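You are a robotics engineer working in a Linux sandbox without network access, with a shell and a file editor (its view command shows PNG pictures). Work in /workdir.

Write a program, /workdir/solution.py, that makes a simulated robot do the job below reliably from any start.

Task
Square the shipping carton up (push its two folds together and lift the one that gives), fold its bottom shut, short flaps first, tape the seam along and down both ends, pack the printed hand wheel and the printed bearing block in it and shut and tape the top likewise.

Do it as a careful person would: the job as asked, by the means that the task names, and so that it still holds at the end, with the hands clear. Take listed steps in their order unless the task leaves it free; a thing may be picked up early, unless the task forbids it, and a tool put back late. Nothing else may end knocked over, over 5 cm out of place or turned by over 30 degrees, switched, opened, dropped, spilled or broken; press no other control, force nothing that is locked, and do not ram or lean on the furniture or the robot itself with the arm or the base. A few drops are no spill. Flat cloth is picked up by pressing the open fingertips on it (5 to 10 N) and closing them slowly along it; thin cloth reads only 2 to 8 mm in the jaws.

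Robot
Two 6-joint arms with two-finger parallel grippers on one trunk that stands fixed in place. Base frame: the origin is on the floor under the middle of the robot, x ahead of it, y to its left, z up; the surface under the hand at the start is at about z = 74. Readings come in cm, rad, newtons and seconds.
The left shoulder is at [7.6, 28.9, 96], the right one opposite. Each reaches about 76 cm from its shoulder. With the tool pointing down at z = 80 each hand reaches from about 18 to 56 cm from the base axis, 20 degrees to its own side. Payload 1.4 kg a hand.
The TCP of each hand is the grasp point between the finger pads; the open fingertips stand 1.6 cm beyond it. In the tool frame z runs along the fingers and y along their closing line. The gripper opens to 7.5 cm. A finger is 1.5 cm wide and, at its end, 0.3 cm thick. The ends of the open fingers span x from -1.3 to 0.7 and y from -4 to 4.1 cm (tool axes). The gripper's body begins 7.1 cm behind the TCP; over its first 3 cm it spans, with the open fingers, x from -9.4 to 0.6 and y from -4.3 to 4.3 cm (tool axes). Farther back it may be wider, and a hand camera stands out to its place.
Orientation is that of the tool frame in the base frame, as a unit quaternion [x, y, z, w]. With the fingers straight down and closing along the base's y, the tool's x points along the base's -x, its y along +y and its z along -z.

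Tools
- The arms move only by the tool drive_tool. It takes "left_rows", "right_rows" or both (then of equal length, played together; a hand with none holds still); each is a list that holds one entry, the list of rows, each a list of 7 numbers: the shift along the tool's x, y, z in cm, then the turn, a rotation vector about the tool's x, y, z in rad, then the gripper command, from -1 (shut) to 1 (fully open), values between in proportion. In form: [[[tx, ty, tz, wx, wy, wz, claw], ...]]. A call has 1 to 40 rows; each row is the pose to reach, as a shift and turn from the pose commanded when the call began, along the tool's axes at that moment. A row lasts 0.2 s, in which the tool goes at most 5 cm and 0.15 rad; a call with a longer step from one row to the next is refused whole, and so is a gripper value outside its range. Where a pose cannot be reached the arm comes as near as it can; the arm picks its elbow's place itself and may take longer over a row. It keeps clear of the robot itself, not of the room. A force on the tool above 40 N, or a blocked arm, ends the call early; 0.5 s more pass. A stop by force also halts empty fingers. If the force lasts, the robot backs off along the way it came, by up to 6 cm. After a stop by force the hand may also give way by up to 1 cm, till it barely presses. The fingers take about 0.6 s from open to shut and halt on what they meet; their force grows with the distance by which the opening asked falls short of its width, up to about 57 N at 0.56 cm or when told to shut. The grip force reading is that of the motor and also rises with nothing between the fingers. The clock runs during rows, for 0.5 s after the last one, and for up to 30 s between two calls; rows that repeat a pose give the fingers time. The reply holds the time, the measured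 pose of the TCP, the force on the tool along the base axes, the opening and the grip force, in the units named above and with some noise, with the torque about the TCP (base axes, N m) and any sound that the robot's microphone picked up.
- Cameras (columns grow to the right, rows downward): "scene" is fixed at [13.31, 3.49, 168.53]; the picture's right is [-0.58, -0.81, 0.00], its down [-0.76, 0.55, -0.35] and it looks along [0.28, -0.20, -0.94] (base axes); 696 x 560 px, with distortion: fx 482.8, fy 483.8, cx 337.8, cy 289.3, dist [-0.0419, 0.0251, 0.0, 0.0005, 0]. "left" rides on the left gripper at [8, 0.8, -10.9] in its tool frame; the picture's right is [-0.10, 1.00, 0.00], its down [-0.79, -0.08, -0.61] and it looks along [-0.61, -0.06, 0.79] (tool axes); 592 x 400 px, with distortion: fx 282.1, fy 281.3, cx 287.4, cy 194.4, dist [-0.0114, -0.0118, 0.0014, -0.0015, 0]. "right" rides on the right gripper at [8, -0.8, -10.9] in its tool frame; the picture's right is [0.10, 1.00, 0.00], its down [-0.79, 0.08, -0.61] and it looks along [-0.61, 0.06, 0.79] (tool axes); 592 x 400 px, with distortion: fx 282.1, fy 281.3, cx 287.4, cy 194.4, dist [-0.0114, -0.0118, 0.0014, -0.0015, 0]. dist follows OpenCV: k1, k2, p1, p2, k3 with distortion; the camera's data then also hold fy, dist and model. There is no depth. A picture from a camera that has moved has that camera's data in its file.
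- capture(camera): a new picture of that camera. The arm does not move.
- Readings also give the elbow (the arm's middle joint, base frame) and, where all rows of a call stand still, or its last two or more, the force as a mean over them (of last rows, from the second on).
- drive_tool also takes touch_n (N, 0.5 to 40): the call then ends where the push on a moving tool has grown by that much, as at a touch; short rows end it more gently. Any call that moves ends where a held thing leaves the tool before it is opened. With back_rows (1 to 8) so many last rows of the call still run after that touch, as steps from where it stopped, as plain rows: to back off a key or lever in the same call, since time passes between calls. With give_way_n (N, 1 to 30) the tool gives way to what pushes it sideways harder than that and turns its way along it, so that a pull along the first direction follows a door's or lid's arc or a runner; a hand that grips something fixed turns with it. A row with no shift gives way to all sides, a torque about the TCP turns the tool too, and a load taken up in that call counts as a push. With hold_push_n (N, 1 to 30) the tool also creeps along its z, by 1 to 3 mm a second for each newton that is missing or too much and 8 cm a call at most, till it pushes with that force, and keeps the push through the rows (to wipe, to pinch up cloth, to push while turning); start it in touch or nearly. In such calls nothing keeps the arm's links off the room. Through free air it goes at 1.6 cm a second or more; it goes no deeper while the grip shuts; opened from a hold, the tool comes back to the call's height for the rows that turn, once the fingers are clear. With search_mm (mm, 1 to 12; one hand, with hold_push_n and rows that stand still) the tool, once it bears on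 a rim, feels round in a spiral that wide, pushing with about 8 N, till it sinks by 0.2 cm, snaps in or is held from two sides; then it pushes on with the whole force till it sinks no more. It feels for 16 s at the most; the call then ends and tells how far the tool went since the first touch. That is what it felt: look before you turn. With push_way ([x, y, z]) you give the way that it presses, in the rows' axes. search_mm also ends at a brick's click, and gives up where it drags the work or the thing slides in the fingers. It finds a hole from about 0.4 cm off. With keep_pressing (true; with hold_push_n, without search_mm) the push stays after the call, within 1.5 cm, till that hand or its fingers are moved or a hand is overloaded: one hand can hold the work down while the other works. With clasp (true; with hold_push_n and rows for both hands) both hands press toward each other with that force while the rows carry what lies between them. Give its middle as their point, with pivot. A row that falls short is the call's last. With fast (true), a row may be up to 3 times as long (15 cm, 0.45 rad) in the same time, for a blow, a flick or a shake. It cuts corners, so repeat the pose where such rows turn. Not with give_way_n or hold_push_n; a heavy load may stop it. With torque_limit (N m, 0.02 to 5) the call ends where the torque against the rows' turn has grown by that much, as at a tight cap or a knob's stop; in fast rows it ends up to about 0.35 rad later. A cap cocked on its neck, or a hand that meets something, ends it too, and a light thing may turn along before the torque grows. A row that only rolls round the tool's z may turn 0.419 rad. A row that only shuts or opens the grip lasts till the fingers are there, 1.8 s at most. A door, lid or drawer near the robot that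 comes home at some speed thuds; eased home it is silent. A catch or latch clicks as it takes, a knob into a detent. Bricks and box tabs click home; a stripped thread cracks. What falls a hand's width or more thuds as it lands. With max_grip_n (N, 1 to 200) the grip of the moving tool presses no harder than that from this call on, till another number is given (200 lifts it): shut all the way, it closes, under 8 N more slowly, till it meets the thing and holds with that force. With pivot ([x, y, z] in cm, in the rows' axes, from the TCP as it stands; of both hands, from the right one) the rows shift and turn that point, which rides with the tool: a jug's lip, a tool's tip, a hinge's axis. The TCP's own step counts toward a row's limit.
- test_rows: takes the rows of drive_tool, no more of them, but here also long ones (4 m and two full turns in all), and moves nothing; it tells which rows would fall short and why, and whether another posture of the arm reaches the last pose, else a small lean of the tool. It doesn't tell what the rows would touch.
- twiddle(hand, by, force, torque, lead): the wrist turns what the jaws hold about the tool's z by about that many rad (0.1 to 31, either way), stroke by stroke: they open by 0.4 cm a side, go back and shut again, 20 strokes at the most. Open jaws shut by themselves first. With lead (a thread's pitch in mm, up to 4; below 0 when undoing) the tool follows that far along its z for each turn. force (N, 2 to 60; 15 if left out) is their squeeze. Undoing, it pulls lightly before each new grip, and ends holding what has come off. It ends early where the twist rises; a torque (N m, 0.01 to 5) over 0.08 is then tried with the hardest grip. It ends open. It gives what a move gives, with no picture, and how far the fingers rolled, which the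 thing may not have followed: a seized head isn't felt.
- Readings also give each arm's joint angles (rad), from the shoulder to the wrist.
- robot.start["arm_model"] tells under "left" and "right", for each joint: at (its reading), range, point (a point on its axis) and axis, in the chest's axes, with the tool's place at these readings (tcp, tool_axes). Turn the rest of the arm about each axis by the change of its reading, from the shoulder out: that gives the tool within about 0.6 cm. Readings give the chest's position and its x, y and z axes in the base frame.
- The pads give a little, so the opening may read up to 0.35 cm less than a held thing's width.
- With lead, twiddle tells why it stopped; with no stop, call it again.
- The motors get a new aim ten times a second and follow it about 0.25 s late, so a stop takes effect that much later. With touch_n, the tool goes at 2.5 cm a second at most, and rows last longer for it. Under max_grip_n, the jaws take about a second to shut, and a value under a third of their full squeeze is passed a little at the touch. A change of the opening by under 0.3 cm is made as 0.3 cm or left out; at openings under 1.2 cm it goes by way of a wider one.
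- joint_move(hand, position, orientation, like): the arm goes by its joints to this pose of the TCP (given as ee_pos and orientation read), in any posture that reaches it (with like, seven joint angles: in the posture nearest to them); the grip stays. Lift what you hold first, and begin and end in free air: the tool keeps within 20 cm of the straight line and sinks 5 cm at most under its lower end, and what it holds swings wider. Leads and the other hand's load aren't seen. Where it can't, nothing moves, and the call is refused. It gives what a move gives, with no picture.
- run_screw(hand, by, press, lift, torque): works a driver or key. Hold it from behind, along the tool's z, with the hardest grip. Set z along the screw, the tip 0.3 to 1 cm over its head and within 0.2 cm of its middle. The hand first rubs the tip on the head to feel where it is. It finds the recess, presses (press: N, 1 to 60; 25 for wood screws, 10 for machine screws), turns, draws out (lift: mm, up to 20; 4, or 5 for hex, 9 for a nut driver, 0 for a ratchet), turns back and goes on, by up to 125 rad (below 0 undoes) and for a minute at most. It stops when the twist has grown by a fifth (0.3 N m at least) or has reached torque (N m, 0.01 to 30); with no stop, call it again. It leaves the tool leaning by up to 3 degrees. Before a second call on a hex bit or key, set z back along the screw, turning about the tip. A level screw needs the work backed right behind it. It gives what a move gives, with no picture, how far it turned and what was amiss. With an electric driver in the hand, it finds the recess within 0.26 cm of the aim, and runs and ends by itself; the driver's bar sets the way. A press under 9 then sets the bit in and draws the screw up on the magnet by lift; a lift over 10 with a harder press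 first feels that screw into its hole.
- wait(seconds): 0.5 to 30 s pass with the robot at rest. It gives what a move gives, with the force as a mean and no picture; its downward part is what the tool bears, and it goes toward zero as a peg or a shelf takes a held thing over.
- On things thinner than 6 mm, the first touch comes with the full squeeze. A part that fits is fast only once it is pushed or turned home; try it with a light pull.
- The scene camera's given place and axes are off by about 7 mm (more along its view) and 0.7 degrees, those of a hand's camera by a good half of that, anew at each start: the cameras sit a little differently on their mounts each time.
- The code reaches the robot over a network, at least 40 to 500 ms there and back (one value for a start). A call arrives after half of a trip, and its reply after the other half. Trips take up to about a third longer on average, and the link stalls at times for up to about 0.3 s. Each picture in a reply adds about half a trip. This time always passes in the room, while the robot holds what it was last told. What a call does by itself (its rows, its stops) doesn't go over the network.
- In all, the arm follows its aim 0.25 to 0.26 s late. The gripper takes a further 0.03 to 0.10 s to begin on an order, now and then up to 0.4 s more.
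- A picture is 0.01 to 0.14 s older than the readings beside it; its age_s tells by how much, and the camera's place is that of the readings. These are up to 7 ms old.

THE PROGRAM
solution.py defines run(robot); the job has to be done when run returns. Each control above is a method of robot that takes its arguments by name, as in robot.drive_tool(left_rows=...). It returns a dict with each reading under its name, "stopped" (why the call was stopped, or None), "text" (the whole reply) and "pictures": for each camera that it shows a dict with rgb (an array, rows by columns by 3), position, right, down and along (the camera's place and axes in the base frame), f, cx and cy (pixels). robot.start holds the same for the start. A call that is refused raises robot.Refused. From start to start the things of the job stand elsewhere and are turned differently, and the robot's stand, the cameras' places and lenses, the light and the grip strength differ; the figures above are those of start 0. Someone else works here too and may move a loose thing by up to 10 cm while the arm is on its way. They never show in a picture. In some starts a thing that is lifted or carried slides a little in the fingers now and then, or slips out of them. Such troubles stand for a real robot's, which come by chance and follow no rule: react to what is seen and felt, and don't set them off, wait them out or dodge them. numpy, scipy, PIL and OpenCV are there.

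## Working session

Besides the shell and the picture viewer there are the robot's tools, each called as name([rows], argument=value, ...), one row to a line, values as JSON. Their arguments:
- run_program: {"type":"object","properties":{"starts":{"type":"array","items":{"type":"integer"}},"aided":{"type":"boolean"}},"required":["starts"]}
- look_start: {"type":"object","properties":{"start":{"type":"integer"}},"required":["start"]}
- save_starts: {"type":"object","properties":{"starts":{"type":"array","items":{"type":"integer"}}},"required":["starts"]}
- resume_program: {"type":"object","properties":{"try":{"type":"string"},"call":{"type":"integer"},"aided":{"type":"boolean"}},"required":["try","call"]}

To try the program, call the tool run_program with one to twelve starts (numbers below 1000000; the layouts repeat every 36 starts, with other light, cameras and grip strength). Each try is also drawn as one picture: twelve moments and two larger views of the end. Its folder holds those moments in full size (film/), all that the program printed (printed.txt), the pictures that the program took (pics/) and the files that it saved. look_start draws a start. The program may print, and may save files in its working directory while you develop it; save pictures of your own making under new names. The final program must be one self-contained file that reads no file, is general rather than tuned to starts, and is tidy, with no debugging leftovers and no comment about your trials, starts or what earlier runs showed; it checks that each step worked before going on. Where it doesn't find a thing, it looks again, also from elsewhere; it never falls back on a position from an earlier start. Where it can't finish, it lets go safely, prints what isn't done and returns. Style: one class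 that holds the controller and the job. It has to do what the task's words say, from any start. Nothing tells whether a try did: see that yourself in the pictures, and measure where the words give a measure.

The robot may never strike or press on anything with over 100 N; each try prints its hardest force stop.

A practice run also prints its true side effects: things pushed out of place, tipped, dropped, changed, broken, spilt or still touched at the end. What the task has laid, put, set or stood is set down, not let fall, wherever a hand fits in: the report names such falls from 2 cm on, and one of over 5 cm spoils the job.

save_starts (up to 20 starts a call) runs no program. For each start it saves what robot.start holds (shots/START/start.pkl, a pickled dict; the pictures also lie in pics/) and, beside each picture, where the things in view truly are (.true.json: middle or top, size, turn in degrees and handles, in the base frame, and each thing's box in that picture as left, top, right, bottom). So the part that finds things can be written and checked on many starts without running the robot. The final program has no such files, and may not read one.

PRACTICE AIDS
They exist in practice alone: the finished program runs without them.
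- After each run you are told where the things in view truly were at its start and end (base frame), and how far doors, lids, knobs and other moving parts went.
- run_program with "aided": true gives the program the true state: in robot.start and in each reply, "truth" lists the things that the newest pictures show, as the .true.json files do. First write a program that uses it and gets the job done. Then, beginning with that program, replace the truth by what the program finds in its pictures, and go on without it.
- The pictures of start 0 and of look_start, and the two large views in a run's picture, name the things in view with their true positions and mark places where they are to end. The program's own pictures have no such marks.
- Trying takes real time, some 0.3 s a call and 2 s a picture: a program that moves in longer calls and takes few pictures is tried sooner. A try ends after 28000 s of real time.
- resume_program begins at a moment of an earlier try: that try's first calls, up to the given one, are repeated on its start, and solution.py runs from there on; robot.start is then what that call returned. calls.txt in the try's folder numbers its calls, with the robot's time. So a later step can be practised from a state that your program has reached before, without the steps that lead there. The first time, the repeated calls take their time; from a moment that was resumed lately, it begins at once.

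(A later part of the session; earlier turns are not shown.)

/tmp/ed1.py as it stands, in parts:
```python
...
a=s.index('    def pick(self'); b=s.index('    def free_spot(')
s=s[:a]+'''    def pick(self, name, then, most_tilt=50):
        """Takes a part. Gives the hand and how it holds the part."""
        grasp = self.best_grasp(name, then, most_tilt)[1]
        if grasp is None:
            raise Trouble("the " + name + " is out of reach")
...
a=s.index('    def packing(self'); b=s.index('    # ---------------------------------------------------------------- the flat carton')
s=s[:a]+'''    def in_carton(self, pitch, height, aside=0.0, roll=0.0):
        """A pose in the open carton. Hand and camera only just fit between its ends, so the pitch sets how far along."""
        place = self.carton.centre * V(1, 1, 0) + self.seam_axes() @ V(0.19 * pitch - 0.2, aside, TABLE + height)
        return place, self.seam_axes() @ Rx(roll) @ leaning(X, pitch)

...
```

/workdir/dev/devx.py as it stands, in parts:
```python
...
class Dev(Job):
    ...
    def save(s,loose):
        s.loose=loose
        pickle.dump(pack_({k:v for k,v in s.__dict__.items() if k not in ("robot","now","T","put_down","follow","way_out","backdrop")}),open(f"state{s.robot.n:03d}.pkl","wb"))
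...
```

View /tmp/a.png

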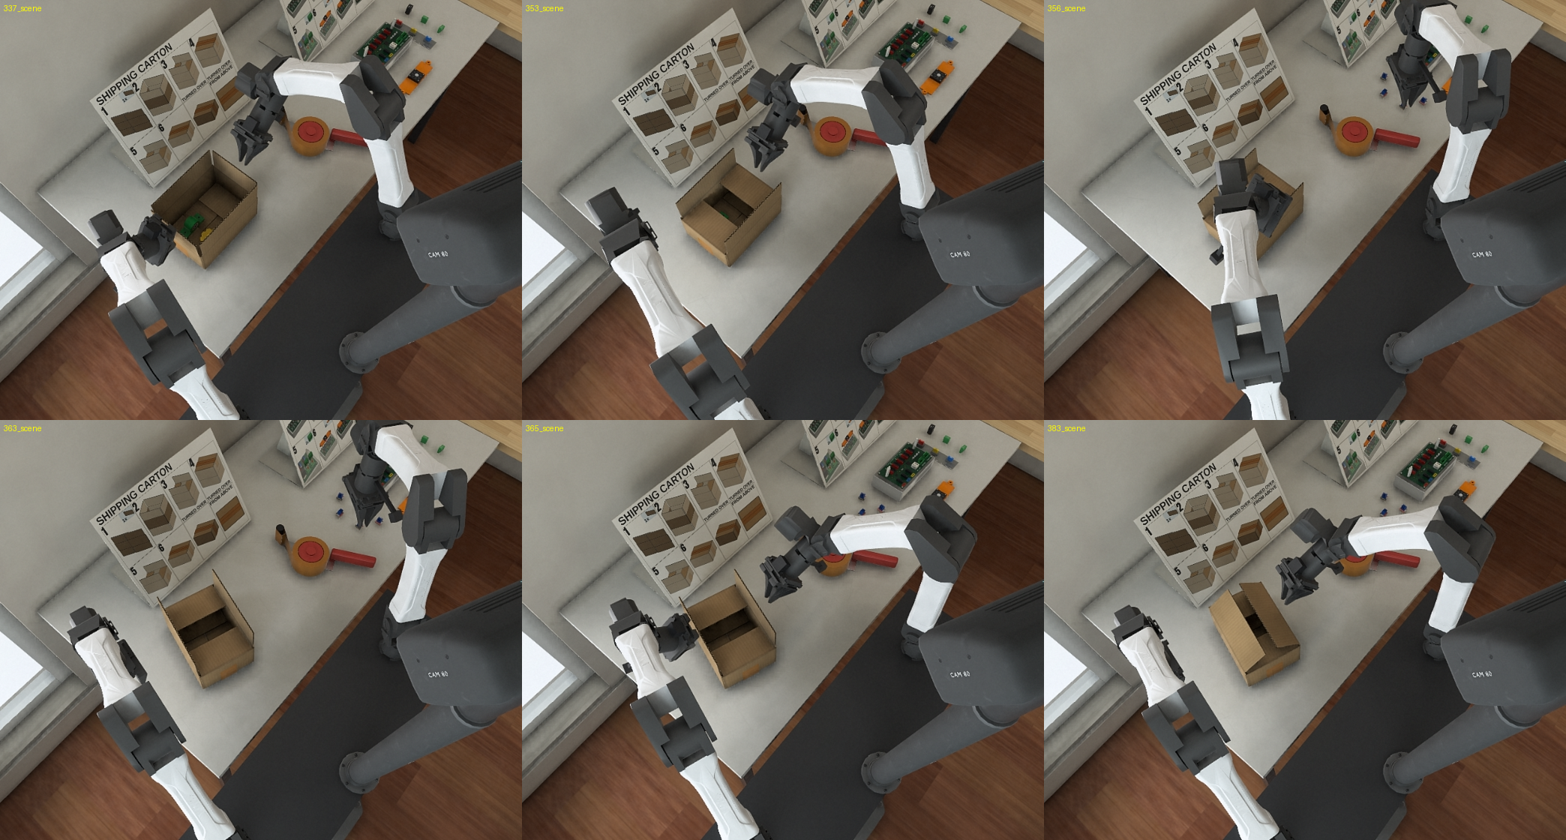

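```bash
cd /workdir; python3 - <<'E'
from PIL import Image, ImageDraw
names="386_right 391_scene 401_scene 406_right 407_scene".split()
W=Image.new('RGB',(696*3,560*2))
for i,n in enumerate(names):
    im=Image.open(f'runs/123_start337/pics/{n}.png').convert('RGB'); ImageDraw.Draw(im).text((5,5),n,fill='yellow'); W.paste(im,(i%3*696,i//3*560))
W.resize((1566,840)).save('/tmp/a.png')
E
cat dev/devx.py
```

```text
import pickle, base64, time, traceback
from scipy.optimize import least_squares
np.set_printoptions(precision=1, suppress=True, linewidth=200)
NAMES={"block":"printed bearing block","wheel":"printed hand wheel","gun":"red tape gun"}
class Spy:
    def __init__(s,robot,job): s.r=robot; s.start=robot.start if not CFG.get('state') else {**robot.start,'pictures':{'scene':{'position':(0,0,0)}}}; s.Refused=robot.Refused; s.n=CFG.get("call",0); s.job=job
    def __getattr__(s,k):
        f=getattr(s.r,k)
        def g(**a):
            r=f(**a); s.n+=1; s.job.spy(k,a,r); return r
        return g
def things_of(r):
    t=r.get("truth"); t=t["things"] if isinstance(t,dict) else t
    return {x["name"]:x for x in t or []}
LAST=[2.0]
def true_carton(T,guess):
    obs=[]
    for k,w in enumerate(("front","left","back","right")):
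        n="shipping carton"+("" if w=="front" else f" {w} wall")
        if n in T: obs.append((k,0,V(*T[n]["centre"])))
        for e,end in ((-1,"bottom"),(1,"top")):
            n=f"shipping carton {w} {end} flap"
            if n in T: obs.append((k,e,V(*T[n]["pivot"])))
    if len(obs)<5:
        if "shipping carton" not in T or "shipping carton inside" not in T: return None
        f=V(*T["shipping carton"]["centre"]); v=V(*T["shipping carton inside"]["top"])-f; a=-heading(T["shipping carton"]["yaw"])
        if abs(v@a)>1.5: return None
        R=Rot.align_vectors([a,unit(v)],[X,unit(V(0,7.6,-4.2))],weights=[1,5])[0].as_matrix(); sh=LAST[0]
        return Carton(f+SHORT*R@V(-cos(sh),sin(sh),0),R,sh,np.full((2,4),np.nan))
    ang={w:T.get(f"shipping carton {w} wall",{}).get("now") for w in ("left","right","back")}
    sh=[a if w!="back" else 180-a for w,a in ang.items() if a is not None]
    def res(x,R0):
        R=Rot.from_rotvec(x[3:6]).as_matrix()@R0; d=V(-cos(x[6]),sin(x[6]),0)
        W=[-SHORT*d,LONG*X,SHORT*d,-LONG*X]
        return np.r_[np.concatenate([x[:3]+R@(W[k]+e*(4.8-.4*(k%2))*Z)-p for k,e,p in obs]),[(x[6]-s)*.3 for s in sh]]
    m=np.mean([o[2] for o in obs],0)
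    fits=[(least_squares(res,np.r_[m,0,0,0,sh[0] if sh else 90],args=(R0,)),R0) for R0 in ([guess.axes,guess.axes@Rz(180)] if guess else [LYING,Rz(90)@LYING,Rz(-90)@LYING])]
    f,R0=min(fits,key=lambda f:f[0].cost); x=f.x
    fl=np.array([[T.get(f"shipping carton {w} {end} flap",{}).get("now",np.nan) for w in ("front","left","back","right")] for end in ("bottom","top")])
    LAST[0]=x[6]
    return Carton(x[:3],Rot.from_rotvec(x[3:6]).as_matrix()@R0,x[6],fl)
def show(c):
    k=np.argmax(abs(c.axes[2])); tilt=np.degrees(np.arccos(min(1,abs(c.axes[2,k]))))
    return f"c={c.centre} up={'+-'[int(c.axes[2,k]<0)]}{'abt'[k]} yaw={azimuth(c.axes[:,2 if k<2 else 0]):.0f} tilt={tilt:.0f} sh={c.shear:.0f} fl="+"|".join(" ".join("-" if np.isnan(v) else f"{v:.0f}" for v in r) for r in np.reshape(c.flaps,(2,-1)))
def pack_(v):
    return ("C",tuple(v)) if isinstance(v,Carton) else ("T",tuple(v)) if isinstance(v,Thing) else {k:pack_(x) for k,x in v.items()} if isinstance(v,dict) else v
def unpack_(v):
    if isinstance(v,tuple) and len(v)==2 and isinstance(v[0],str): return (Carton if v[0]=="C" else Thing)(*v[1])
    return {k:unpack_(x) for k,x in v.items()} if isinstance(v,dict) else v
_sg=sighting
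def sighting(view,carton):
    c=_sg(view,carton); open("log.txt","a").write(f"  # SIGHT {c.centre-carton.centre} {np.degrees(Rot.from_matrix(c.axes@carton.axes.T).as_rotvec())} mis{misfit(view,c):.2f}\n"); return c
class Dev(Job):
    def __init__(s,robot):
        s.T={}; s.flaps=np.zeros((2,4)); s.tag=""; s.k=-1; s.loose=False; s.errs=[]
        super().__init__(Spy(robot,s)); s.T=things_of(robot.start)
        if CFG.get("state"): s.__dict__.update(unpack_(pickle.loads(base64.b64decode(CFG["state"])))); LAST[0]=s.carton.shear if s.carton else 2; s.tries=Counter(s.tries); s.overhead=unit(s.eye-MIDDLE)[2]>0.35
    def spy(s,k,a,r):
        if "truth" in r: s.T=things_of(r)
        line=f"[{s.robot.n}] {k[:5]} t={r.get('time_s')}"
        if k=="drive_tool":
            for h in HANDS:
                if h+"_rows" in a: line+=f" {h[0]}{len(a[h+'_rows'][0])} {V(*r[h+'_ee_pos'])} F{V(*r[h+'_wrist_force'])} w{r[h+'_width']}"
        line+=" "+" ".join(l for l in r["text"].split("\n") if "heard" in l)+(" STOP "+r["stopped"][:120] if r.get("stopped") else "")
        if k=="joint_move": line+=" JOINT "+str(V(*r[a["hand"]+"_ee_pos"]))+str(V(*a["position"]))
        if "reach" in r["text"]: line+="\n  # TEXT "+" ".join(l for l in r["text"].split("\n") if "reach" in l)[:400]
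        c=true_carton(s.T,s.carton) if s.carton else None
        if c: line+="\n        "+show(c); s.flaps=np.where(np.isnan(c.flaps),s.flaps,c.flaps)
        open("log.txt","a").write(line+"\n")
    def play(s,rows,**o):
        c=CFG.get("chunk")
        if not c or "travel" in [t.name for t in traceback.extract_stack()[-3:]]: return super().play(rows,**o)
        for i in range(0,max(map(len,rows.values())),c): super().play({h:r[i:i+c] for h,r in rows.items()},**o)
    def note(s,*a):
        open("log.txt","a").write("  # "+" ".join(map(str,a))+"\n")
    def capture(s,camera):
        v=super().capture(camera)
        pickle.dump(dict(pic=s.now["pictures"][camera],truth=s.T,true=(lambda c:c and tuple(c))(true_carton(s.T,s.carton)),flaps=s.flaps,tag=s.tag,k=s.k,q={h:s.joints(h) for h in HANDS},read={h:s.read(h) for h in HANDS},aim=dict(s.command),slack=dict(s.slack),width={h:s.now[h+"_width"] for h in HANDS},load=s.load,carton=s.carton and tuple(s.carton),things={n:tuple(t) for n,t in s.things.items()},lens=s.lens_error,taped=s.taped),open(f"cap{s.robot.n:03d}_{camera}.pkl","wb"))
        return v
    def true_thing(s,name):
        t=s.T.get(NAMES[name]); return t and Thing(V(*t["centre"]),t["yaw"])
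    def see_carton(s):
        want=s.carton; v=super().see_carton(); c=true_carton(s.T,s.carton); x=""
        if c: x=f"ERR {(s.carton.centre-c.centre)[:2]} {np.degrees(apart(c,s.carton)[1]):.0f} sh{wrap(s.carton.shear-c.shear):.0f}"; s.errs.append((s.carton.centre-c.centre)[:2])
        for n,t in s.things.items():
            u=s.true_thing(n)
            if u and np.linalg.norm((u.centre-t.centre)[:2])>1: x+=f" {n}{(t.centre-u.centre)[:2]}"
        s.note("SEEN",show(s.carton),f"mis{misfit(v,s.carton):.2f}",x); return v
    def see_close(s,hand,name):
        t=super().see_close(hand,name); u=s.true_thing(name); s.note("CLOSE",name,t.centre,round(t.yaw),u and (t.centre-u.centre)); return t
    def roll(s,place,pitch,force=(0,0,0),*a,**k):
        d=super().roll(place,pitch,force,*a,**k); g=s.T.get(NAMES["gun"]); c=true_carton(s.T,s.carton); x=""
        if g and c:
            G=s.pose("right")[1]@GUN_HOLD.T; az=s.long_axis()+wrap(azimuth(c.axes[:,0])-s.long_axis(),180)
            x=(V(*g["centre"])+G@ROLLER-c.centre-4.98*Z)@Rz(az)
            x[1]+=14.15*cos(pitch)*sin(wrap(g["yaw"]-azimuth(G[:,0]),180))*(pitch<80)
        s.note("ROLL",place,round(pitch),V(*force),"read",s.roller()+s.offset,"true~",x,"off",s.offset,"RIP"*d,"SNAP" if "snap" in s.heard else "")
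        return d
    def twist(s):
        f=s.follow
        def g(*a,**k): f(*a,**k); s.note("TIPS",round(s.tip("left")[1]-s.tip("right")[1],1))
        s.follow=g
        try: super().twist()
        finally: del s.follow
    def feel(s,*a):
        super().feel(*a); s.note("FEEL",s.offset)
    def plan_stands(s):
        super().plan_stands(); s.note("PLAN edge",s.edge,"side",s.side,"leaflet",s.leaflet.centre,round(s.leaflet.yaw),"lens",s.lens_error[2:],"slack",*np.degrees(list(s.slack.values())),"st",*[f"{p[0]:.0f},{p[1]:.0f},{y}" for p,y in s.stands.values()])
    def save(s,loose):
        s.loose=loose
        pickle.dump(pack_({k:v for k,v in s.__dict__.items() if k not in ("robot","now","T","put_down","follow","way_out","backdrop")}),open(f"state{s.robot.n:03d}.pkl","wb"))
    def next_step(s):
        s.save(False); step=super().next_step()
        if step is None or CFG.get("stop","\0").replace("_"," ") in step[0] or CFG.get("steps",999)<=0:
            print("END",step and step[0],"calls",s.robot.n,"t",round(s.now["time_s"]),"err",np.median(s.errs,0) if s.errs else ""); return None
        if "steps" in CFG: CFG["steps"]-=1
        s.k+=1; s.tag=step[0]; s.note("STEP",s.k,s.tag,"call",s.robot.n); return step
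    def let_loose(s):
        s.save(True); s.note("LOOSE"); super().let_loose()
    def attempt(s,*actions):
        def wrapped(a):
            def f():
                try: a()
                except (Trouble,s.robot.Refused) as e:
                    tb=traceback.extract_tb(e.__traceback__); m=f"T{s.k} {s.tag[:22]} @{s.robot.n}: {str(e)[:75]} "+">".join(t.name for t in tb[1:-1] if t.name not in("play","follow","<lambda>"))
                    print(m); s.note(m); raise
            return f
        return super().attempt(*map(wrapped,actions))
def run(robot):
    job=globals()[CFG.get("cls","Dev")](robot)
    if job.loose:
        for h in HANDS:
            if job.load[h] is not None: job.put_down[h]=lambda: None
        any(job.attempt(job.let_loose,job.see_carton,job.find_missing) for _ in range(3))
    job.run()
```

View /tmp/a.png

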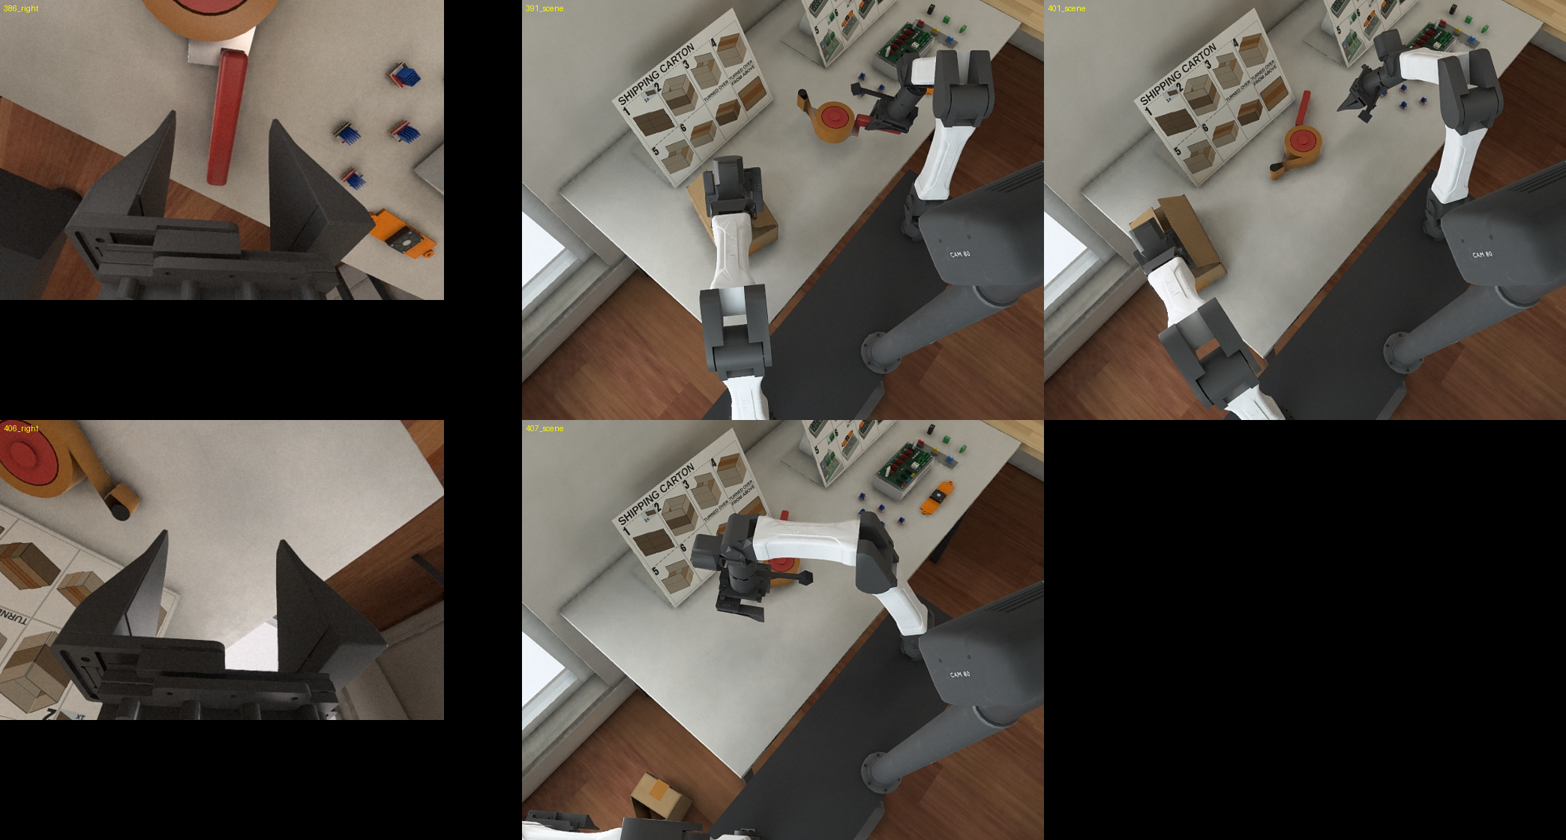

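```bash
cd /workdir; grep -l "held thing left" runs/1[01][0-9]_*/log.txt runs/12*/log.txt | while read f; do grep -H "^  # T[0-9].*held thing" $f | grep -v "pack\|set down" | cut -c1-170; done
```

```text
runs/104_start114/log.txt:  # T9 tape the bottom @162: stopped in row 6 (right hand): the held thing left the tool; the commanded  tape>feel_for_carton>roll>roll
runs/111_start137/log.txt:  # T20 tape the top @354: stopped in row 6 (right hand): the held thing left the tool; the commanded  tape>travel
runs/111_start139/log.txt:  # T1 open the flat carton @30: stopped in row 5 (left hand): the held thing left the tool; the commanded p open_up>make_room>clear_away>store>
runs/112_start142/log.txt:  # T1 open the flat carton @31: stopped in row 5 (left hand): the held thing left the tool; the commanded p open_up>make_room>clear_away>store>
runs/112_start147/log.txt:  # T9 tape the bottom @162: stopped in row 7 (right hand): the held thing left the tool; the commanded  tape>lift_gun
runs/114_start176/log.txt:  # T10 tape the bottom @183: stopped in row 6 (right hand): the held thing left the tool; the commanded  tape>feel_for_carton>roll>roll
runs/121_start313/log.txt:  # T10 tape the bottom @177: stopped in row 6 (right hand): the held thing left the tool; the commanded  tape>travel
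runs/121_start321/log.txt:  # T18 tape the top @353: stopped in row 7 (right hand): the held thing left the tool; the commanded  tape>lift_gun
```

```bash
cd /workdir; cat src/3_see.py
```

```text
    # ---------------------------------------------------------------- seeing

    def capture(self, camera):
        """A view by a camera, set right as far as that is known, with the arms blanked out."""
        self.now = {**self.now, **self.robot.capture(camera=camera)}
        view = view_of(self.now["pictures"][camera])
        if camera == "scene":
            view = view._replace(lens=view.lens + self.lens_error)
            view = against(view, self.backdrop) if self.backdrop else view
        else:
            (read, read_axes), (place, axes) = self.read(camera), self.pose(camera)
            view = view._replace(eye=place + axes @ read_axes.T @ (view.eye - read),
                                 axes=axes @ read_axes.T @ view.axes)
        for hand in set(HANDS) - {camera}:
            middles, radii = arm_balls(hand, self.joints(hand), self.width[hand], self.load[hand])
            for pixel, distance, radius in zip(project(view, middles), depth(view, middles), radii + 1):
                if distance > radius and np.abs(pixel).max() < 3000:
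                    cv2.circle(view.open, tuple(np.int32(pixel)), int(radius * view.lens[0] / distance), 0, -1)
        return view

    def sight(self, hand, q, targets):
        """Room between an arm and the scene camera's lines of sight to the targets."""
        middles, radii = arm_balls(hand, q, self.width[hand], self.load[hand])
        offset = middles - self.eye
        along = np.maximum(offset @ unit(targets - self.eye).T, 0)
        return (np.sqrt(np.maximum((offset ** 2).sum(-1)[..., None] - along ** 2, 0)).min(-1) - radii).min(-1)

    def look(self, targets):
        """Takes the arms out of the scene camera's view of the targets and gives that view."""
        goals = {}
        for hand in HANDS:
            now = self.joints(hand)
            if self.sight(hand, now, targets) > 1.5:
                continue
            poses = [(V(6, 30 * SIDE[hand], height) + reach * heading(SIDE[hand] * swing),
                      Rz(SIDE[hand] * swing) @ leaning(X, tilt))
                     for swing, reach, height, tilt in product(range(-15, 106, 15), (24, 32, 42), (86, 98), (0, 30))]
            poses = [pose for pose in poses if inverse(hand, pose)[1] > 0.1]
            q = np.array([inverse(hand, pose)[0] for pose in poses])
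            merit = (np.minimum(self.sight(hand, q, targets), 4)
                     + 10 * np.minimum(self.clearance(hand, q, without=("arm",)) - 4, 0)
                     - np.abs(q - now).max(1) - 0.3 * np.abs(q - now).sum(1))
            if np.abs(q - now).max(1)[np.argmax(merit)] > 0.1:
                goals[hand] = poses[np.argmax(merit)]
        if goals:
            self.travel(goals)
        return self.capture("scene")

    def views(self, targets, count=4):
        """One view of the targets after another: by the scene camera, then by the hands' cameras, each time from the
        place that shows best what they haven't shown yet."""
        if self.overhead:
            yield self.look(targets)
        options, wanted = [], np.ones(len(targets))
        for hand, swing, reach, height, tilt in product(
                HANDS, range(-75, 76, 15), range(20, 50, 6), (96, 102), (0, 12, 25)):
            p, R = V(6, 30 * SIDE[hand], height) + reach * heading(swing), leaning(heading(swing), tilt)
            q, room = inverse(hand, (p, R))
            if room > 0.05 and self.clearance(hand, q, 7.5, ("arm",)) > 2:
                rays = unit(targets - p - R @ LENS)
                ahead, aside = np.degrees(np.arcsin(rays @ R[:, :2] * (-1, 1))).T
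                shown = ramp(np.abs(ahead - 28), 25, 15) * ramp(np.abs(aside), 40, 25)
                options.append((shown * rays[:, 2] ** 2, hand, (p, R, 7.5)))
        for _ in range(min(count, len(options))):
            shown, hand, pose = options.pop(np.argmax([option[0] @ wanted for option in options]))
            wanted *= 1 - 0.9 * shown
            options = [(merit * (0.5 if apart(other, pose)[0] < 8 else 1), by, other) for merit, by, other in options]
            self.give_room(hand)
            self.travel({hand: pose})
            self.wait(0.5)
            yield self.capture(hand)
            if self.overhead:
                yield self.capture("scene")

    def survey(self):
        """Finds the table's edges and the things on it, and sets the arms and the scene camera right."""
        self.carton, self.things, self.backdrop, self.edge = None, {}, None, 18
        self.see_layout()
        self.calibrate()
        self.see_layout()
        if self.overhead:
            self.backdrop = blanked(self.capture("scene"), self.carton, 6)
        self.find_missing()
        self.gun_home = self.things["gun"]
        self.plan_stands()

    def see_layout(self):
        found = False
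        for view in self.views(V(*product((28, 45, 62), range(-62, 26, 12), [TABLE])), 7):
            found = found or self.see_table(view)
            if found:
                low = (self.carton.centre[0] + 8, -50)
                share, place, yaw = spot(blanked(view, self.carton), "leaflet", low, (95, 20), range(-16, 17, 8))
                if share > 0.3:
                    self.leaflet = Thing(place - X, yaw - 2)
                    return
        raise Trouble("the " + ("leaflet" if found else "carton") + " is not to be seen")

    def see_table(self, view):
        """Reads the flat carton, the loose things and the table's edges from a view, if it shows the whole carton."""
        share, place, yaw = spot(view, "flat carton", (25, -50), (68, 20), range(-90, 90, 10))
        guesses = [resting(place, Rz(yaw + flip) @ LYING, 2, (0, 0, 0, 0)) for flip in (0, 180)]
        if share < 0.6 or in_sight(view, guesses[0]) < 0.75:
            return False
        judge = carton_judge(view)
        self.carton = self.seen = top_rated(fit_carton(judge, guess, 0.4) for guess in guesses)[1]
        self.things = {name: thing for name in SIZE if (thing := self.locate(view, name))}
        places = np.array([thing.centre for thing in self.things.values()] + [self.carton.centre + V(-9, 12, 0)])
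        edge, side = table_edges(view)
        self.edge, self.side = min(edge, places[:, 0].min() - 2), max(side, places[:, 1].max() + 2)
        return True

    def vantages(self, hand):
        """Poses from which a hand's camera sees the flat carton's whole outline, from one side after another."""
        for aside in (0, 35, -35, 18, -18):
            toward, options = heading(azimuth(self.carton.centre - SHOULDER * V(1, -SIDE[hand], 1)) + aside), []
            for tilt, distance, ahead in product(range(0, 41, 5), (34, 38, 42, 46), (25, 30)):
                eye, R = self.carton.centre - distance * leaning(toward, tilt + ahead)[:, 2], leaning(toward, tilt)
                q, reach = inverse(hand, (eye - R @ LENS, R))
                if reach > 0.1 and self.clearance(hand, q, 0, ("arm",)) > 3:
                    cut = ramp(unit(panels(self.carton) - eye) @ R[:, 0], -0.1, 0.1).max()
                    options.append((tilt + ahead + distance + 80 * cut, (eye - R @ LENS, R)))
            if options:
                yield min(options, key=lambda option: option[0])[1]

    def calibrate(self):
        """Finds the errors of the joints' readings and of the scene camera that best explain how the flat carton shows
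        to the hands' cameras."""
        carton, sightings = self.carton, []

        def miss(x):
            misses = [x]
            for hand, pose, middle, axes in sightings:
                own = x[3:12] if hand == "left" else x[12:]
                p, R = actual(hand, pose, own[:6] * SLACK)
                misses += [(p + R @ (middle + 0.3 * own[6:]) - carton.centre - V(*doubt * x[:2], BOARD)) / 0.25,
                           Rot.from_matrix(R @ axes @ carton.axes.T @ Rz(-0.6 * doubt * x[2])).as_rotvec() / 0.015]
            return np.concatenate(misses)
        x, doubt = np.zeros(21), 0.9 if self.overhead else 4
        for hand in HANDS:
            self.give_room(hand)
            count = 0
            for pose in self.vantages(hand):
                self.travel({hand: (*pose, 0)})
                self.wait(0.5)
                view = self.capture(hand)
                seen, (p, R) = sighting(view, carton), self.pose(hand)
                if misfit(view, seen) < 0.15:
                    read = nominal(hand, (p, R), self.slack[hand])
                    sightings.append((hand, read, R.T @ (seen.centre - p), R.T @ seen.axes))
                    x = least_squares(miss, x, loss="soft_l1", f_scale=1.5).x
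                    self.slack = {"left": x[3:9] * SLACK, "right": x[12:18] * SLACK}
                    count += 1
                if count == 3:
                    break
            if not count:
                raise Trouble("the " + hand + " hand's camera does not see the carton")
        self.carton = self.seen = resting(carton.centre + doubt * x[:3], Rz(0.6 * doubt * x[2]) @ carton.axes,
                                          carton.shear, carton.flaps)
        view = self.capture("scene")
        self.lens_error[2:] += project(view, carton.centre) - project(view, self.carton.centre)

    def locate(self, view, name, near=None, least=0.5):
        """A part or the gun as it shows in a view, anywhere on the table or near a place; or None."""
        low, high = ((16, -80 if name == "gun" else -50), (82, 36)) if near is None else (near - 12, near + 12)
        found = spot(view, name, low, high, YAWS[name])
        if name == "block" and found[0] < 0.48:
            found = top_rated(found, spot(view, "block on its side", low, high, range(-180, 180, 20)))
        share, place, yaw = found
        return Thing(place + SIZE[name][2] / 2 * Z, yaw) if share > least and place[0] > self.edge - 2 else None

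    def find(self, name):
        """Looks for a loose thing all over the table. A part may be in the carton."""
        areas = [V(*product((28, 45, 62), range(-64, -15, 12) if name == "gun" else range(-22, 27, 12), [TABLE]))]
        if name in PARTS and self.top_is_up():
            areas.insert(0, self.carton.centre + V(*product((-4, 4), (-4, 4), [-3])))
        found = (self.locate(view, name, least=0.35 if name in PARTS else 0.5)
                 for view in chain(*map(self.views, areas)))
        thing = next(filter(None, found), None)
        if thing and not (name in self.packed and self.holds(thing)):
            self.things[name] = thing
            self.packed.discard(name)
        elif name not in self.packed:
            raise Trouble("the " + name + " is not to be seen")

    def holds(self, thing):
        return self.top_is_up() and box_distance(thing.centre + Z, carton_box(self.carton)) < 0

    def find_missing(self):
        for name in sorted(set(SIZE) - set(self.things) - self.packed):
            self.find(name)

    def see_close(self, hand, name):
        """Looks at a thing with the hand that is about to take it."""
        known = self.things.pop(name)
        thing = self.locate(self.capture(hand), name, known.centre, 0.15 if name == "gun" else 0.3)
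        if thing is None:
            raise Trouble("the " + name + " is gone")
        turned = wrap(thing.yaw - known.yaw, 360 if name == "gun" else 180) * (name != "wheel")
        shift = thing.centre - known.centre
        off = np.linalg.norm(shift + (Rz(known.yaw + turned) - Rz(known.yaw)) @ GUN_GRIP * (name == "gun"))
        if off > 2.5 or abs(turned) > 20:
            self.things[name], self.seen_close = thing, name
            raise Trouble("the " + name + " was moved")
        trust = np.interp(max(off, abs(turned) / 7), (1.2, 2.5), (0.35, 0.8))
        self.things[name] = Thing(known.centre + trust * shift, known.yaw + trust * turned)
        return self.things[name]

    def see_carton(self):
        """Sees how the carton lies now, starting from how it should, and where the other things are. Gives the view."""
        for view in self.views(np.vstack([panels(self.carton), panels(self.seen)]).reshape(-1, 3)):
            judge = carton_judge(view)
            folded = standing(self.carton) and self.seen.flaps[int(self.top_is_up()), ::2].min() > 40
            bends = range(42, 97, 6) if folded else range(-30, 121, 6)
            merit, carton = fit_carton(judge, self.carton, 1.3, bends)
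            for limit, guesses in ((0.08, lambda: [fit_carton(judge, self.carton, 4)[1], self.seen]),
                                   (0.2, lambda: tumbled(view, judge, self.seen))):
                for guess in guesses() if misfit(view, carton) > limit else []:
                    merit, carton = top_rated((merit + 10, carton), fit_carton(judge, guess, 2, bends))
                    merit = judge(carton)
            if misfit(view, carton) < 0.25 and in_sight(view, carton) > 0.6:
                self.carton = self.seen = carton
                self.jammed = self.jammed and carton.flaps[int(self.top_is_up()), 1::2].min() < 15
                if self.rolled:
                    self.taped, self.rolled = self.taped + bool(not standing(carton) or tape_shows(view, carton)), False
                for name in set(self.things) - {self.seen_close}:
                    thing = self.things[name]
                    self.things[name] = self.locate(blanked(view, carton), name, thing.centre, 0.62) or thing
                self.seen_close = None
                return view
        raise Trouble("the carton is not to be seen")

    def check_carton(self):
        """Makes sure that the carton was not moved while the hands came to it."""
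        if not self.overhead:
            return
        judge = carton_judge(self.capture("scene"))
        merit, carton = fit_carton(judge, self.carton, 4)
        if merit > judge(self.carton) + 45 and apart(carton, self.carton)[0] > 2:
            self.carton = carton
            raise Trouble("the carton was moved")
```

```bash
cd /workdir; for r in 121_start313 111_start137 104_start114 114_start176; do echo == $r; grep -B9 -A14 "^  # T[0-9]* tape.*held thing" runs/$r/log.txt | grep -v "ROLL\|^        c=" | cut -c1-260; done
```

```text
== 121_start313
[174] drive t=504.6 l5 [39.3 -4.  91.8] F[-1.5  0.4  9.8] w5.91 
[175] drive t=505.8 l3 [39.6 -4.1 91.6] F[ 0.2  0.1 15.9] w5.51 
[176] drive t=507.0 l3 [39.6 -4.2 91.2] F[-0.5  0.4 18.6] w5.02 
[177] drive t=510.2 r40 [ 43.4 -54.   89.2] F[ 0.3 -0.4 -0.1] w0.0  STOP stopped in row 6 (right hand): the held thing left the tool; the commanded pose is now the measured one
  # T10 tape the bottom @177: stopped in row 6 (right hand): the held thing left the tool; the commanded  tape>travel
  # LOOSE
[178] wait t=511.8 
[179] drive t=513.4 l5 [39.5 -4.2 97.2] F[-0.7  0.1 -1.2] w5.02 
[180] drive t=515.7 l8 [45.7 20.5 97.1] F[-0.5  1.1 -1.4] w5.02 
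[181] joint t=516.6  JOINT [46.7 19.5 97.3][46.7 19.4 97.4]
[182] captu t=None 
  # SEEN c=[42.5 -7.3 86.6] up=-t yaw=154 tilt=0 sh=91 fl=94 91 93 97|0 0 0 0 mis0.03 ERR [-0.1 -0. ] 0 sh0
[183] drive t=521.2 r14 [ 34.9 -60.4  98.7] F[ 1.9 -1.2  0.4] w0.0 
== 111_start137
[351] drive t=1029.3 l4 [40.1  0.1 86.1] F[ 1.2 -1.7  8.6] w5.94 
[352] drive t=1030.7 l3 [39.9  0.1 85.6] F[-1.9  1.1 16.9] w5.54 
[353] drive t=1032.0 l3 [39.7  0.2 85.1] F[-3.1  2.3 21.9] w5.08 
[354] drive t=1035.7 r40 [ 37.5 -42.4  84.9] F[-0.4  0.4  0.3] w0.0  STOP stopped in row 6 (right hand): the held thing left the tool; the commanded pose is now the measured one
  # T20 tape the top @354: stopped in row 6 (right hand): the held thing left the tool; the commanded  tape>travel
  # LOOSE
[355] wait t=1037.4 
[356] drive t=1039.2 l5 [40.2  0.1 91.5] F[ 1.1 -0.4 -1.8] w4.97 
[357] drive t=1041.3 l7 [45.6 19.8 85.8] F[-3.   0.7 -0.5] w4.97 
[358] captu t=None 
  # SEEN c=[45.4 -2.  79. ] up=+t yaw=166 tilt=0 sh=90 fl=90 90 90 90|88 96 86 85 mis0.03 ERR [-0.1  0.1] 0 sh1
[359] drive t=1045.3 r9 [ 11.8 -53.4  86. ] F[-0.8 -1.7 -1. ] w0.0 
[360] captu t=None 
== 104_start114
[160] drive t=504.3 r4 [ 50.7 -14.8 112.3] F[-1.3 -0.3  0.9] w2.17 
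  # FEEL [ 0.   0.  -1.3]
[161] drive t=506.5 r7 [ 59.6 -12.  114.3] F[-8.1 -0.1 -8.3] w2.17 
[162] drive t=509.2 r6 [ 60.3 -12.1 109.3] F[0.9 0.1 0.3] w0.0 heard: thud STOP stopped in row 6 (right hand): the held thing left the tool; the commanded pose is now the measured one
  # T9 tape the bottom @162: stopped in row 6 (right hand): the held thing left the tool; the commanded  tape>feel_for_carton>roll>roll
  # LOOSE
[163] wait t=510.9 
[164] drive t=512.5 l4 [39.1 -4.  98.1] F[-1.2  1.2 -2.7] w4.9 
[165] drive t=514.9 l8 [45.5 20.  97.1] F[-0.7 -0.2 -1.2] w4.9 
[166] captu t=None 
  # SEEN c=[42.7 -6.3 86.6] up=-t yaw=159 tilt=0 sh=91 fl=53 87 54 92|0 0 0 0 mis0.03 ERR [-0.4  0.4] 0 sh1
[167] drive t=520.9 r19 [ 35.7 -59.8  97.8] F[ 2.6 -1.7 -0.3] w0.0 
[168] captu t=None 
== 114_start176
[181] drive t=560.7 r5 [ 48.7 -15.8 113.9] F[ 2.6 -1.3  2. ] w2.18 
  # FEEL [ 0.   0.  -0.1]
[182] drive t=562.9 r7 [ 58.3 -13.2 116.2] F[-8.3  0.3 -7.7] w2.18 
[183] drive t=565.6 r6 [ 58.9 -13.3 110.6] F[0.6 0.7 0.4] w0.0 heard: thud STOP stopped in row 6 (right hand): the held thing left the tool; the commanded pose is now the measured one
  # T10 tape the bottom @183: stopped in row 6 (right hand): the held thing left the tool; the commanded  tape>feel_for_carton>roll>roll
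  # LOOSE
[184] wait t=567.5 
[185] drive t=569.3 l5 [38.2 -5.3 99.6] F[-2.6  3.  -2.2] w4.92 
[186] drive t=573.0 l11 [46.8 31.3 86.4] F[0.7 0.3 0. ] w4.92 
[187] joint t=574.1  JOINT [47.9 30.1 86.1][48.  30.  86.1]
[188] captu t=None 
  # SEEN c=[43.3 -7.5 86.6] up=-t yaw=157 tilt=0 sh=87 fl=51 89 54 86|0 0 0 0 mis0.05 ERR [-0.   0.1] 0 sh-1
[189] captu t=None 
```

```bash
cd /workdir; cat src/1_geo.py; grep -n "set_flaps" src/*.py; grep -n -A8 "def set_flaps" src/4_steps.py
```

```text
"""Squares up a flat shipping carton, shuts and tapes its bottom, packs two printed parts and shuts and tapes the top.

Lengths are in cm, forces in N, angles in degrees (joint angles in rad). A pose is (position, axes) in the base frame.
"""
import re
from collections import Counter, namedtuple
from contextlib import suppress
from itertools import chain, product

import cv2
import numpy as np
from scipy.optimize import least_squares, minimize
from scipy.spatial.transform import Rotation as Rot


def top_rated(*options):
    """Like max, for options that begin with their merit."""
    return max(*options, key=lambda option: option[0])


def V(*numbers):
    return np.array(numbers, float)


def unit(v):
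    return np.asarray(v, float) / np.linalg.norm(v, axis=-1, keepdims=True)


def sin(angle):
    return np.sin(np.radians(angle))


def cos(angle):
    return np.cos(np.radians(angle))


def wrap(angle, period=360):
    return (angle + period / 2) % period - period / 2


def heading(angle):
    return V(cos(angle), sin(angle), 0)


def azimuth(v):
    return np.degrees(np.arctan2(v[1], v[0]))


def spin(axis, rad):
    """Rotation matrices about a coordinate axis, one for each angle."""
    i, j = (axis + 1) % 3, (axis + 2) % 3
    R = np.zeros(np.shape(rad) + (3, 3))
    R[..., axis, axis] = 1
    R[..., i, i] = R[..., j, j] = np.cos(rad)
    R[..., j, i] = np.sin(rad)
    R[..., i, j] = -R[..., j, i]
    return R


def Rx(angle):
    return spin(0, np.radians(angle))


def Ry(angle):
    return spin(1, np.radians(angle))


def Rz(angle):
    return spin(2, np.radians(angle))


def frame(z, x):
    """Axes with this z, and with an x as near to the given one as can be."""
    z = unit(z)
    x = unit(x - z * (z @ x))
    return np.column_stack([x, np.cross(z, x), z])


def leaning(toward, tilt):
    """Fingers that point down and lean toward a level direction, with the camera under them."""
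    return frame(toward * sin(tilt) - Z * cos(tilt), -toward)


def between(a, b, share):
    turn = Rot.from_matrix(a[1].T @ b[1]).as_rotvec()
    return a[0] + share * (b[0] - a[0]), a[1] @ Rot.from_rotvec(share * turn).as_matrix()


def apart(a, b):
    """Distance and angle (rad) between two poses."""
    return np.linalg.norm(a[0] - b[0]), np.arccos(np.clip((np.trace(a[1].T @ b[1]) - 1) / 2, -1, 1))


def box_distance(points, box):
    centre, R, half = box
    d = np.abs((points - centre) @ R) - half
    return np.linalg.norm(np.maximum(d, 0), axis=-1) + np.minimum(d.max(-1), 0)


X, Y, Z = np.eye(3)
DOWN = leaning(X, 0)
TABLE = 74.0
MIDDLE = V(43, -10, TABLE + 8)  # of the room in which the work is done

# The arms. The left one is the mirror image of the right one.
HANDS = ("left", "right")
SIDE = {"left": 1.0, "right": -1.0}
OTHER = {"left": "right", "right": "left"}
SHOULDER = V(6, -30, 96)
LOW = V(-2.583, -1.536, 0.035, -1.536, 0.035, -2.059)
HIGH = V(3.019, 2.059, 3.054, 1.536, 3.107, 2.059)
STIFFNESS = V(296, 320, 320, 8.8, 8.8, 8.8)  # N m per rad, from the command to the true joint
FLEX = 0.25  # give that the readings don't show, as a share of that which they show
SLACK = np.radians(V(0.3, 0.7, 0.6, 4, 1.1, 3.5))  # how far the joints' readings may be off
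TRUED = V(0, 0.5, 2, 0.64, 1.57, 0)  # at these joint angles the tool's place is read rightly all the same
TIP, LENS = V(0, 0, 1.6), V(8, 0, -10.9)
TRUNK = (V(2, 0, 60), np.eye(3), V(15.8, 45, 29))
POST, POST_RADIUS = V(-6.4, 0), 5.5
# Balls (x, y, z, radius) that cover the upper arm, the forearm, the wrist, the hand and a shut finger.
BALLS = [np.array(balls, float) for balls in (
    [(0, 0, 7, 5), (0, 0, 13, 4.5), (0, 0, 19, 4.5), (0, 0, 26.4, 5.5)],
    [(4, 0, 5, 5), (10, 0, 6, 4), (15, 0, 6, 3.8), (20, 0, 6, 3.8), (24.5, 0, 6, 4.5)],
    [(3.7, 0, 3, 4.2), (7.4, 0, 0, 3.8), (7.4, 0, 6, 3.8)],
    [(-4.4, 0, -13.5, 3.4), (-4.4, 0, -10.3, 3.2), (-8.2, 0, -9, 2), (-1.5, 2.4, -7.5, 2.3), (-1.5, -2.4, -7.5, 2.3),
     (-4.5, 2.6, -7.5, 2.2), (-4.5, -2.6, -7.5, 2.2), (-7.4, 2.4, -7.2, 2.3), (-7.4, -2.4, -7.2, 2.3),
     (0.5, 0, -12.3, 1.5), (3, 0, -12.3, 1.5), (5.5, 0, -12.3, 1.5), (8.4, -0.8, -12.2, 2.2)],
    [(0, 0.2, 0.9, 0.8), (-0.4, 0.4, -0.7, 1.2), (-1.2, 0.7, -2.6, 1.7), (-1.2, 1.1, -5, 1.8), (-3.4, 1.1, -4.4, 1.8),
     (-6.6, 1.1, -5.9, 1.8)])]
RADII = np.concatenate([balls[:, 3] for balls in BALLS + BALLS[-1:]])


def links(hand, q):
    """Frames of upper arm, forearm, wrist and tool for joint angles of shape (..., 6)."""
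    q = np.moveaxis(np.asarray(q, float), -1, 0)
    R0 = spin(2, q[0])
    p1, R1 = SHOULDER + R0 @ V(2, 0, 0), R0 @ spin(1, q[1])
    p2, R2 = p1 + R1 @ V(0, 0, 26.4), R1 @ spin(1, q[2] - np.pi / 2)
    p3, R3 = p2 + R2 @ V(24.5, 0, 6), R2 @ spin(1, q[3])
    R4 = R3 @ spin(2, np.pi / 2 - q[4]) @ spin(0, q[5]) @ Ry(90)
    p4 = p3 + R3 @ V(7.4, 0, 0) + R4 @ V(4.4, 0, 16.63)
    mirror = V(1, -SIDE[hand], 1)
    return [(p * mirror, R * np.outer(mirror, mirror)) for p, R in ((p1, R1), (p2, R2), (p3, R3), (p4, R4))]


def forward(hand, q):
    return links(hand, q)[-1]


def inverse(hand, pose):
    """Joint angles for a pose, and the room (rad) that is left to their limits: below 0 it is out of reach."""
    mirror = V(1, -SIDE[hand], 1)
    p, R = pose[0] * mirror, pose[1] * np.outer(mirror, mirror)
    wrist = p - R @ V(4.4, 0, 16.63) - SHOULDER
    q1 = np.arctan2(wrist[1], wrist[0])
    A = spin(2, -q1) @ R
    yaw = np.arcsin(np.clip(A[1, 2], -1, 1))
    pitch = (np.arctan2(-A[2, 2], A[0, 2]) + np.pi / 2) % (2 * np.pi) - np.pi / 2
    B = (spin(1, pitch) @ spin(2, yaw)).T @ A
    out, up = np.hypot(*wrist[:2]) - 2 - 7.4 * np.cos(pitch), wrist[2] + 7.4 * np.sin(pitch)
    upper, fore, span = 26.4, np.hypot(24.5, 6), np.hypot(out, up)
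    bend = np.arccos(np.clip((span ** 2 - upper ** 2 - fore ** 2) / (2 * upper * fore), -1, 1))
    q2 = np.arctan2(out, up) - np.arctan2(fore * np.sin(bend), upper + fore * np.cos(bend))
    q3 = bend + np.arctan2(6, 24.5)
    q = V(q1, q2, q3, pitch - q2 - q3 + np.pi / 2, np.pi / 2 - yaw, np.arctan2(B[2, 1], B[1, 1]))
    return q, min((q - LOW).min(), (HIGH - q).min(), (upper + fore - span) / 10)


def drift(hand, slack):
    return forward(hand, TRUED + slack)[0] - forward(hand, TRUED)[0]


def actual(hand, pose, slack):
    """Where the tool truly is at a pose that the robot reads or is told, if its joints are off by the slack."""
    p, R = forward(hand, inverse(hand, pose)[0] + slack)
    return p - drift(hand, slack), R


def nominal(hand, pose, slack):
    """What to tell the robot to get a pose, or a near one if it lies a little beyond the joints' limits."""
    pose = (pose[0] + drift(hand, slack), pose[1])

    def miss(q):
        p, R = forward(hand, q + slack)
        return np.r_[p - pose[0], 15 * Rot.from_matrix(R @ pose[1].T).as_rotvec()]
    q = np.clip(inverse(hand, pose)[0] - slack, LOW + 0.006, HIGH - 0.006)
    if np.linalg.norm(miss(q)) > 0.01:
        q = least_squares(miss, q, bounds=(LOW + 0.005, HIGH - 0.005), max_nfev=15).x
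        if np.linalg.norm(miss(q)) > 4:
            raise Trouble("a pose is out of reach")
    return forward(hand, q)


def pushing(hand, pose, *loads):
    """The command under which the soft arm rests at this pose and exerts the loads: (point in tool axes, force)."""
    q = inverse(hand, pose)[0]
    p, R = forward(hand, q + 1e-5 * np.vstack([np.zeros(6), np.eye(6)]))
    for point, force in loads:
        moved = p + R @ point
        q = q + (moved[1:] - moved[0]) @ force * 1e3 / STIFFNESS
    return forward(hand, q)


def touching(hand, place, R, force=(0, 0, 0), tip=TIP):
    """The command that puts the fingertips at a place, pushing with a force."""
    pose = (place - R @ tip, R)
    return pushing(hand, pose, (tip, force)) if np.any(force) and inverse(hand, pose)[1] > -0.1 else pose


def arm_balls(hand, q, width, load=None):
    """Middles and radii of the balls that cover an arm and its load (balls in tool axes)."""
    mirror = V(1, -SIDE[hand], 1)
    finger = BALLS[4][:, :3] + V(0, width / 2, 0)
    tool = [BALLS[3][:, :3] * mirror, finger, finger * V(1, -1, 1)] + ([] if load is None else [load[:, :3]])
    local = [balls[:, :3] * mirror for balls in BALLS[:3]] + [np.vstack(tool)]
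    middles = [p[..., None, :] + points @ np.swapaxes(R, -1, -2) for (p, R), points in zip(links(hand, q), local)]
    return np.concatenate(middles, -2), RADII if load is None else np.r_[RADII, load[:, 3]]


# The carton. Its axes run along the long walls, across them and from bottom to top. Shear is the angle between
# the walls; flaps are the angles (90 is shut) at the bottom and at the top, each long, short, long and short.
Carton = namedtuple("Carton", "centre axes shear flaps")
LONG, SHORT, WALL, FLAP, BOARD = 10.68, 7.68, 4.8, 7.6, 0.35
CREASE = (19, 26)  # N cm that bend a short flap and a long one
LYING = np.column_stack([Y, Z, X])
BOTTOM_UP = np.column_stack([X, -Y, -Z])


def panels(carton):
    """Corners of the four walls and the eight flaps."""
    across = V(-cos(carton.shear), sin(carton.shear), 0)
    posts = [LONG * a * X + SHORT * b * across for a, b in ((-1, -1), (1, -1), (1, 1), (-1, 1))]
    a, b = np.array(posts), np.roll(posts, -1, 0)
    along, half = np.array([X, across, -X, -across]), (WALL - V(0, 0.4, 0, 0.4))[:, None] * Z
    quads = [[a - half, b - half, b + half, a + half]]
    for end, angles in zip((-1, 1), carton.flaps[..., None]):
        c, d = a + 0.3 * along + end * half, b - 0.3 * along + end * half
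        out = FLAP * (cos(angles) * end * Z + sin(angles) * along[:, [1, 0, 2]] * V(-1, 1, 0))
        quads.append([c, d, d + out, c + out])
    return carton.centre + np.swapaxes(quads, 1, 2).reshape(12, 4, 3) @ carton.axes.T


def resting(place, axes, shear, flaps):
    """A carton that rests on the table. The flaps may be given in pairs: bottom short and long, top short and long."""
    flaps = np.array(flaps, float).reshape(2, -1)
    carton = Carton(V(place[0], place[1], 0), axes, shear, flaps if flaps.size == 8 else flaps[:, [1, 0, 1, 0]])
    return carton._replace(centre=carton.centre + Z * (TABLE + BOARD / 2 - panels(carton)[..., 2].min()))


def standing(carton):
    return abs(carton.axes[2, 2]) > 0.5


def carton_box(carton):
    local = (panels(carton).reshape(-1, 3) - carton.centre) @ carton.axes
    low, high = local.min(0) - BOARD / 2, local.max(0) + BOARD / 2
    return carton.centre + carton.axes @ (low + high) / 2, carton.axes, (high - low) / 2


# Loose things lie at a middle and a yaw. The gun's axes run to its nose, to the left of that and up as it lies.
Thing = namedtuple("Thing", "centre yaw")
PARTS = ("block", "wheel")
SIZE = {"block": V(7.2, 2.8, 3.4), "wheel": V(5.1, 5.1, 3.0), "gun": V(30.7, 12.5, 5.8)}
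GUN_BALLS = np.array([(3.6, 0.75, 0, 6), (-13, -1.85, 0, 3), (-9, -1.85, 0, 3), (-4.5, -1.85, 0, 3),
                      (10.3, -2.5, 0, 3), (13.6, -4, 1.4, 2.2), (13.6, -4, -1.4, 2.2)])
GUN_GRIP = V(-6.5, -1.85, -0.5)
GUN_HOLD = Ry(-10) @ DOWN @ Rz(180)  # the tool's axes in the gun's while taping
GUN_WEIGHT, GUN_MIDDLE = 4.3, V(1.5, 0, 0)
ROLLER, ROLLER_RADIUS = V(14.15, -5.05, 0), 1.2
REACH = LONG + 2.2  # from the carton's middle to the roller on an end wall
# The roller's outermost places (along, beside and over the seam) and the gun's pitch there.
FAR_WAY = ((7.5, -14, -3, 86), (15, 0, -3, 88), (13, 0, -5.2, 88), (13.5, 0, 3, 86), (7.6, 0, 1.2, 82))
NEAR_WAY = ((-7.7, 0, 1.2, 48), (-14.5, 0, -1, 36), (-13, 0, -5.2, 36))
SEAM_PITCH = (-11, -9.5, -7, -2, 3, 9), (36, 42, 50, 65, 78, 83)  # places along the seam, and the gun's pitch there
ASIDE = (0, 0.9, -0.9, 1.8, -1.8, 2.9, -2.9, 4, -4)  # where to try beside the seam if the tape doesn't take


def thing_balls(name, thing):
    balls = {"gun": GUN_BALLS, "wheel": np.array([(0, 0, -0.5, 2.8)]),
             "block": np.array([(-2, 0, -0.5, 2.1), (0, 0, 0, 2), (2, 0, -0.5, 2.1)])}[name]
    return np.column_stack([thing.centre + balls[:, :3] @ Rz(thing.yaw).T, balls[:, 3]])


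class Trouble(Exception):
    """A step did not go as it should."""


src/4_steps.py:418:    def set_flaps(self, long, angle):
src/4_steps.py:498:        self.set_flaps(0, 50)
src/4_steps.py:585:        self.set_flaps(long, 53 if long else 90)
src/4_steps.py:617:        self.set_flaps(0, 90)
src/4_steps.py:618:        self.set_flaps(1, 90)
src/5_tape.py:177:        self.set_flaps(1, 90)
418:    def set_flaps(self, long, angle):
419-        flaps = self.carton.flaps.copy()
420-        flaps[int(self.top_is_up()), 1 - long::2] = angle
421-        self.carton = self.carton._replace(flaps=flaps)
422-
423-    def stands_at(self, place, yaw, leeway=1.0):
424-        turned, off = abs(wrap(yaw - self.long_axis(), 180)), np.linalg.norm((place - self.rim())[:2])
425-        return turned < 4.5 * leeway and off < 1.8 * leeway
426-
```

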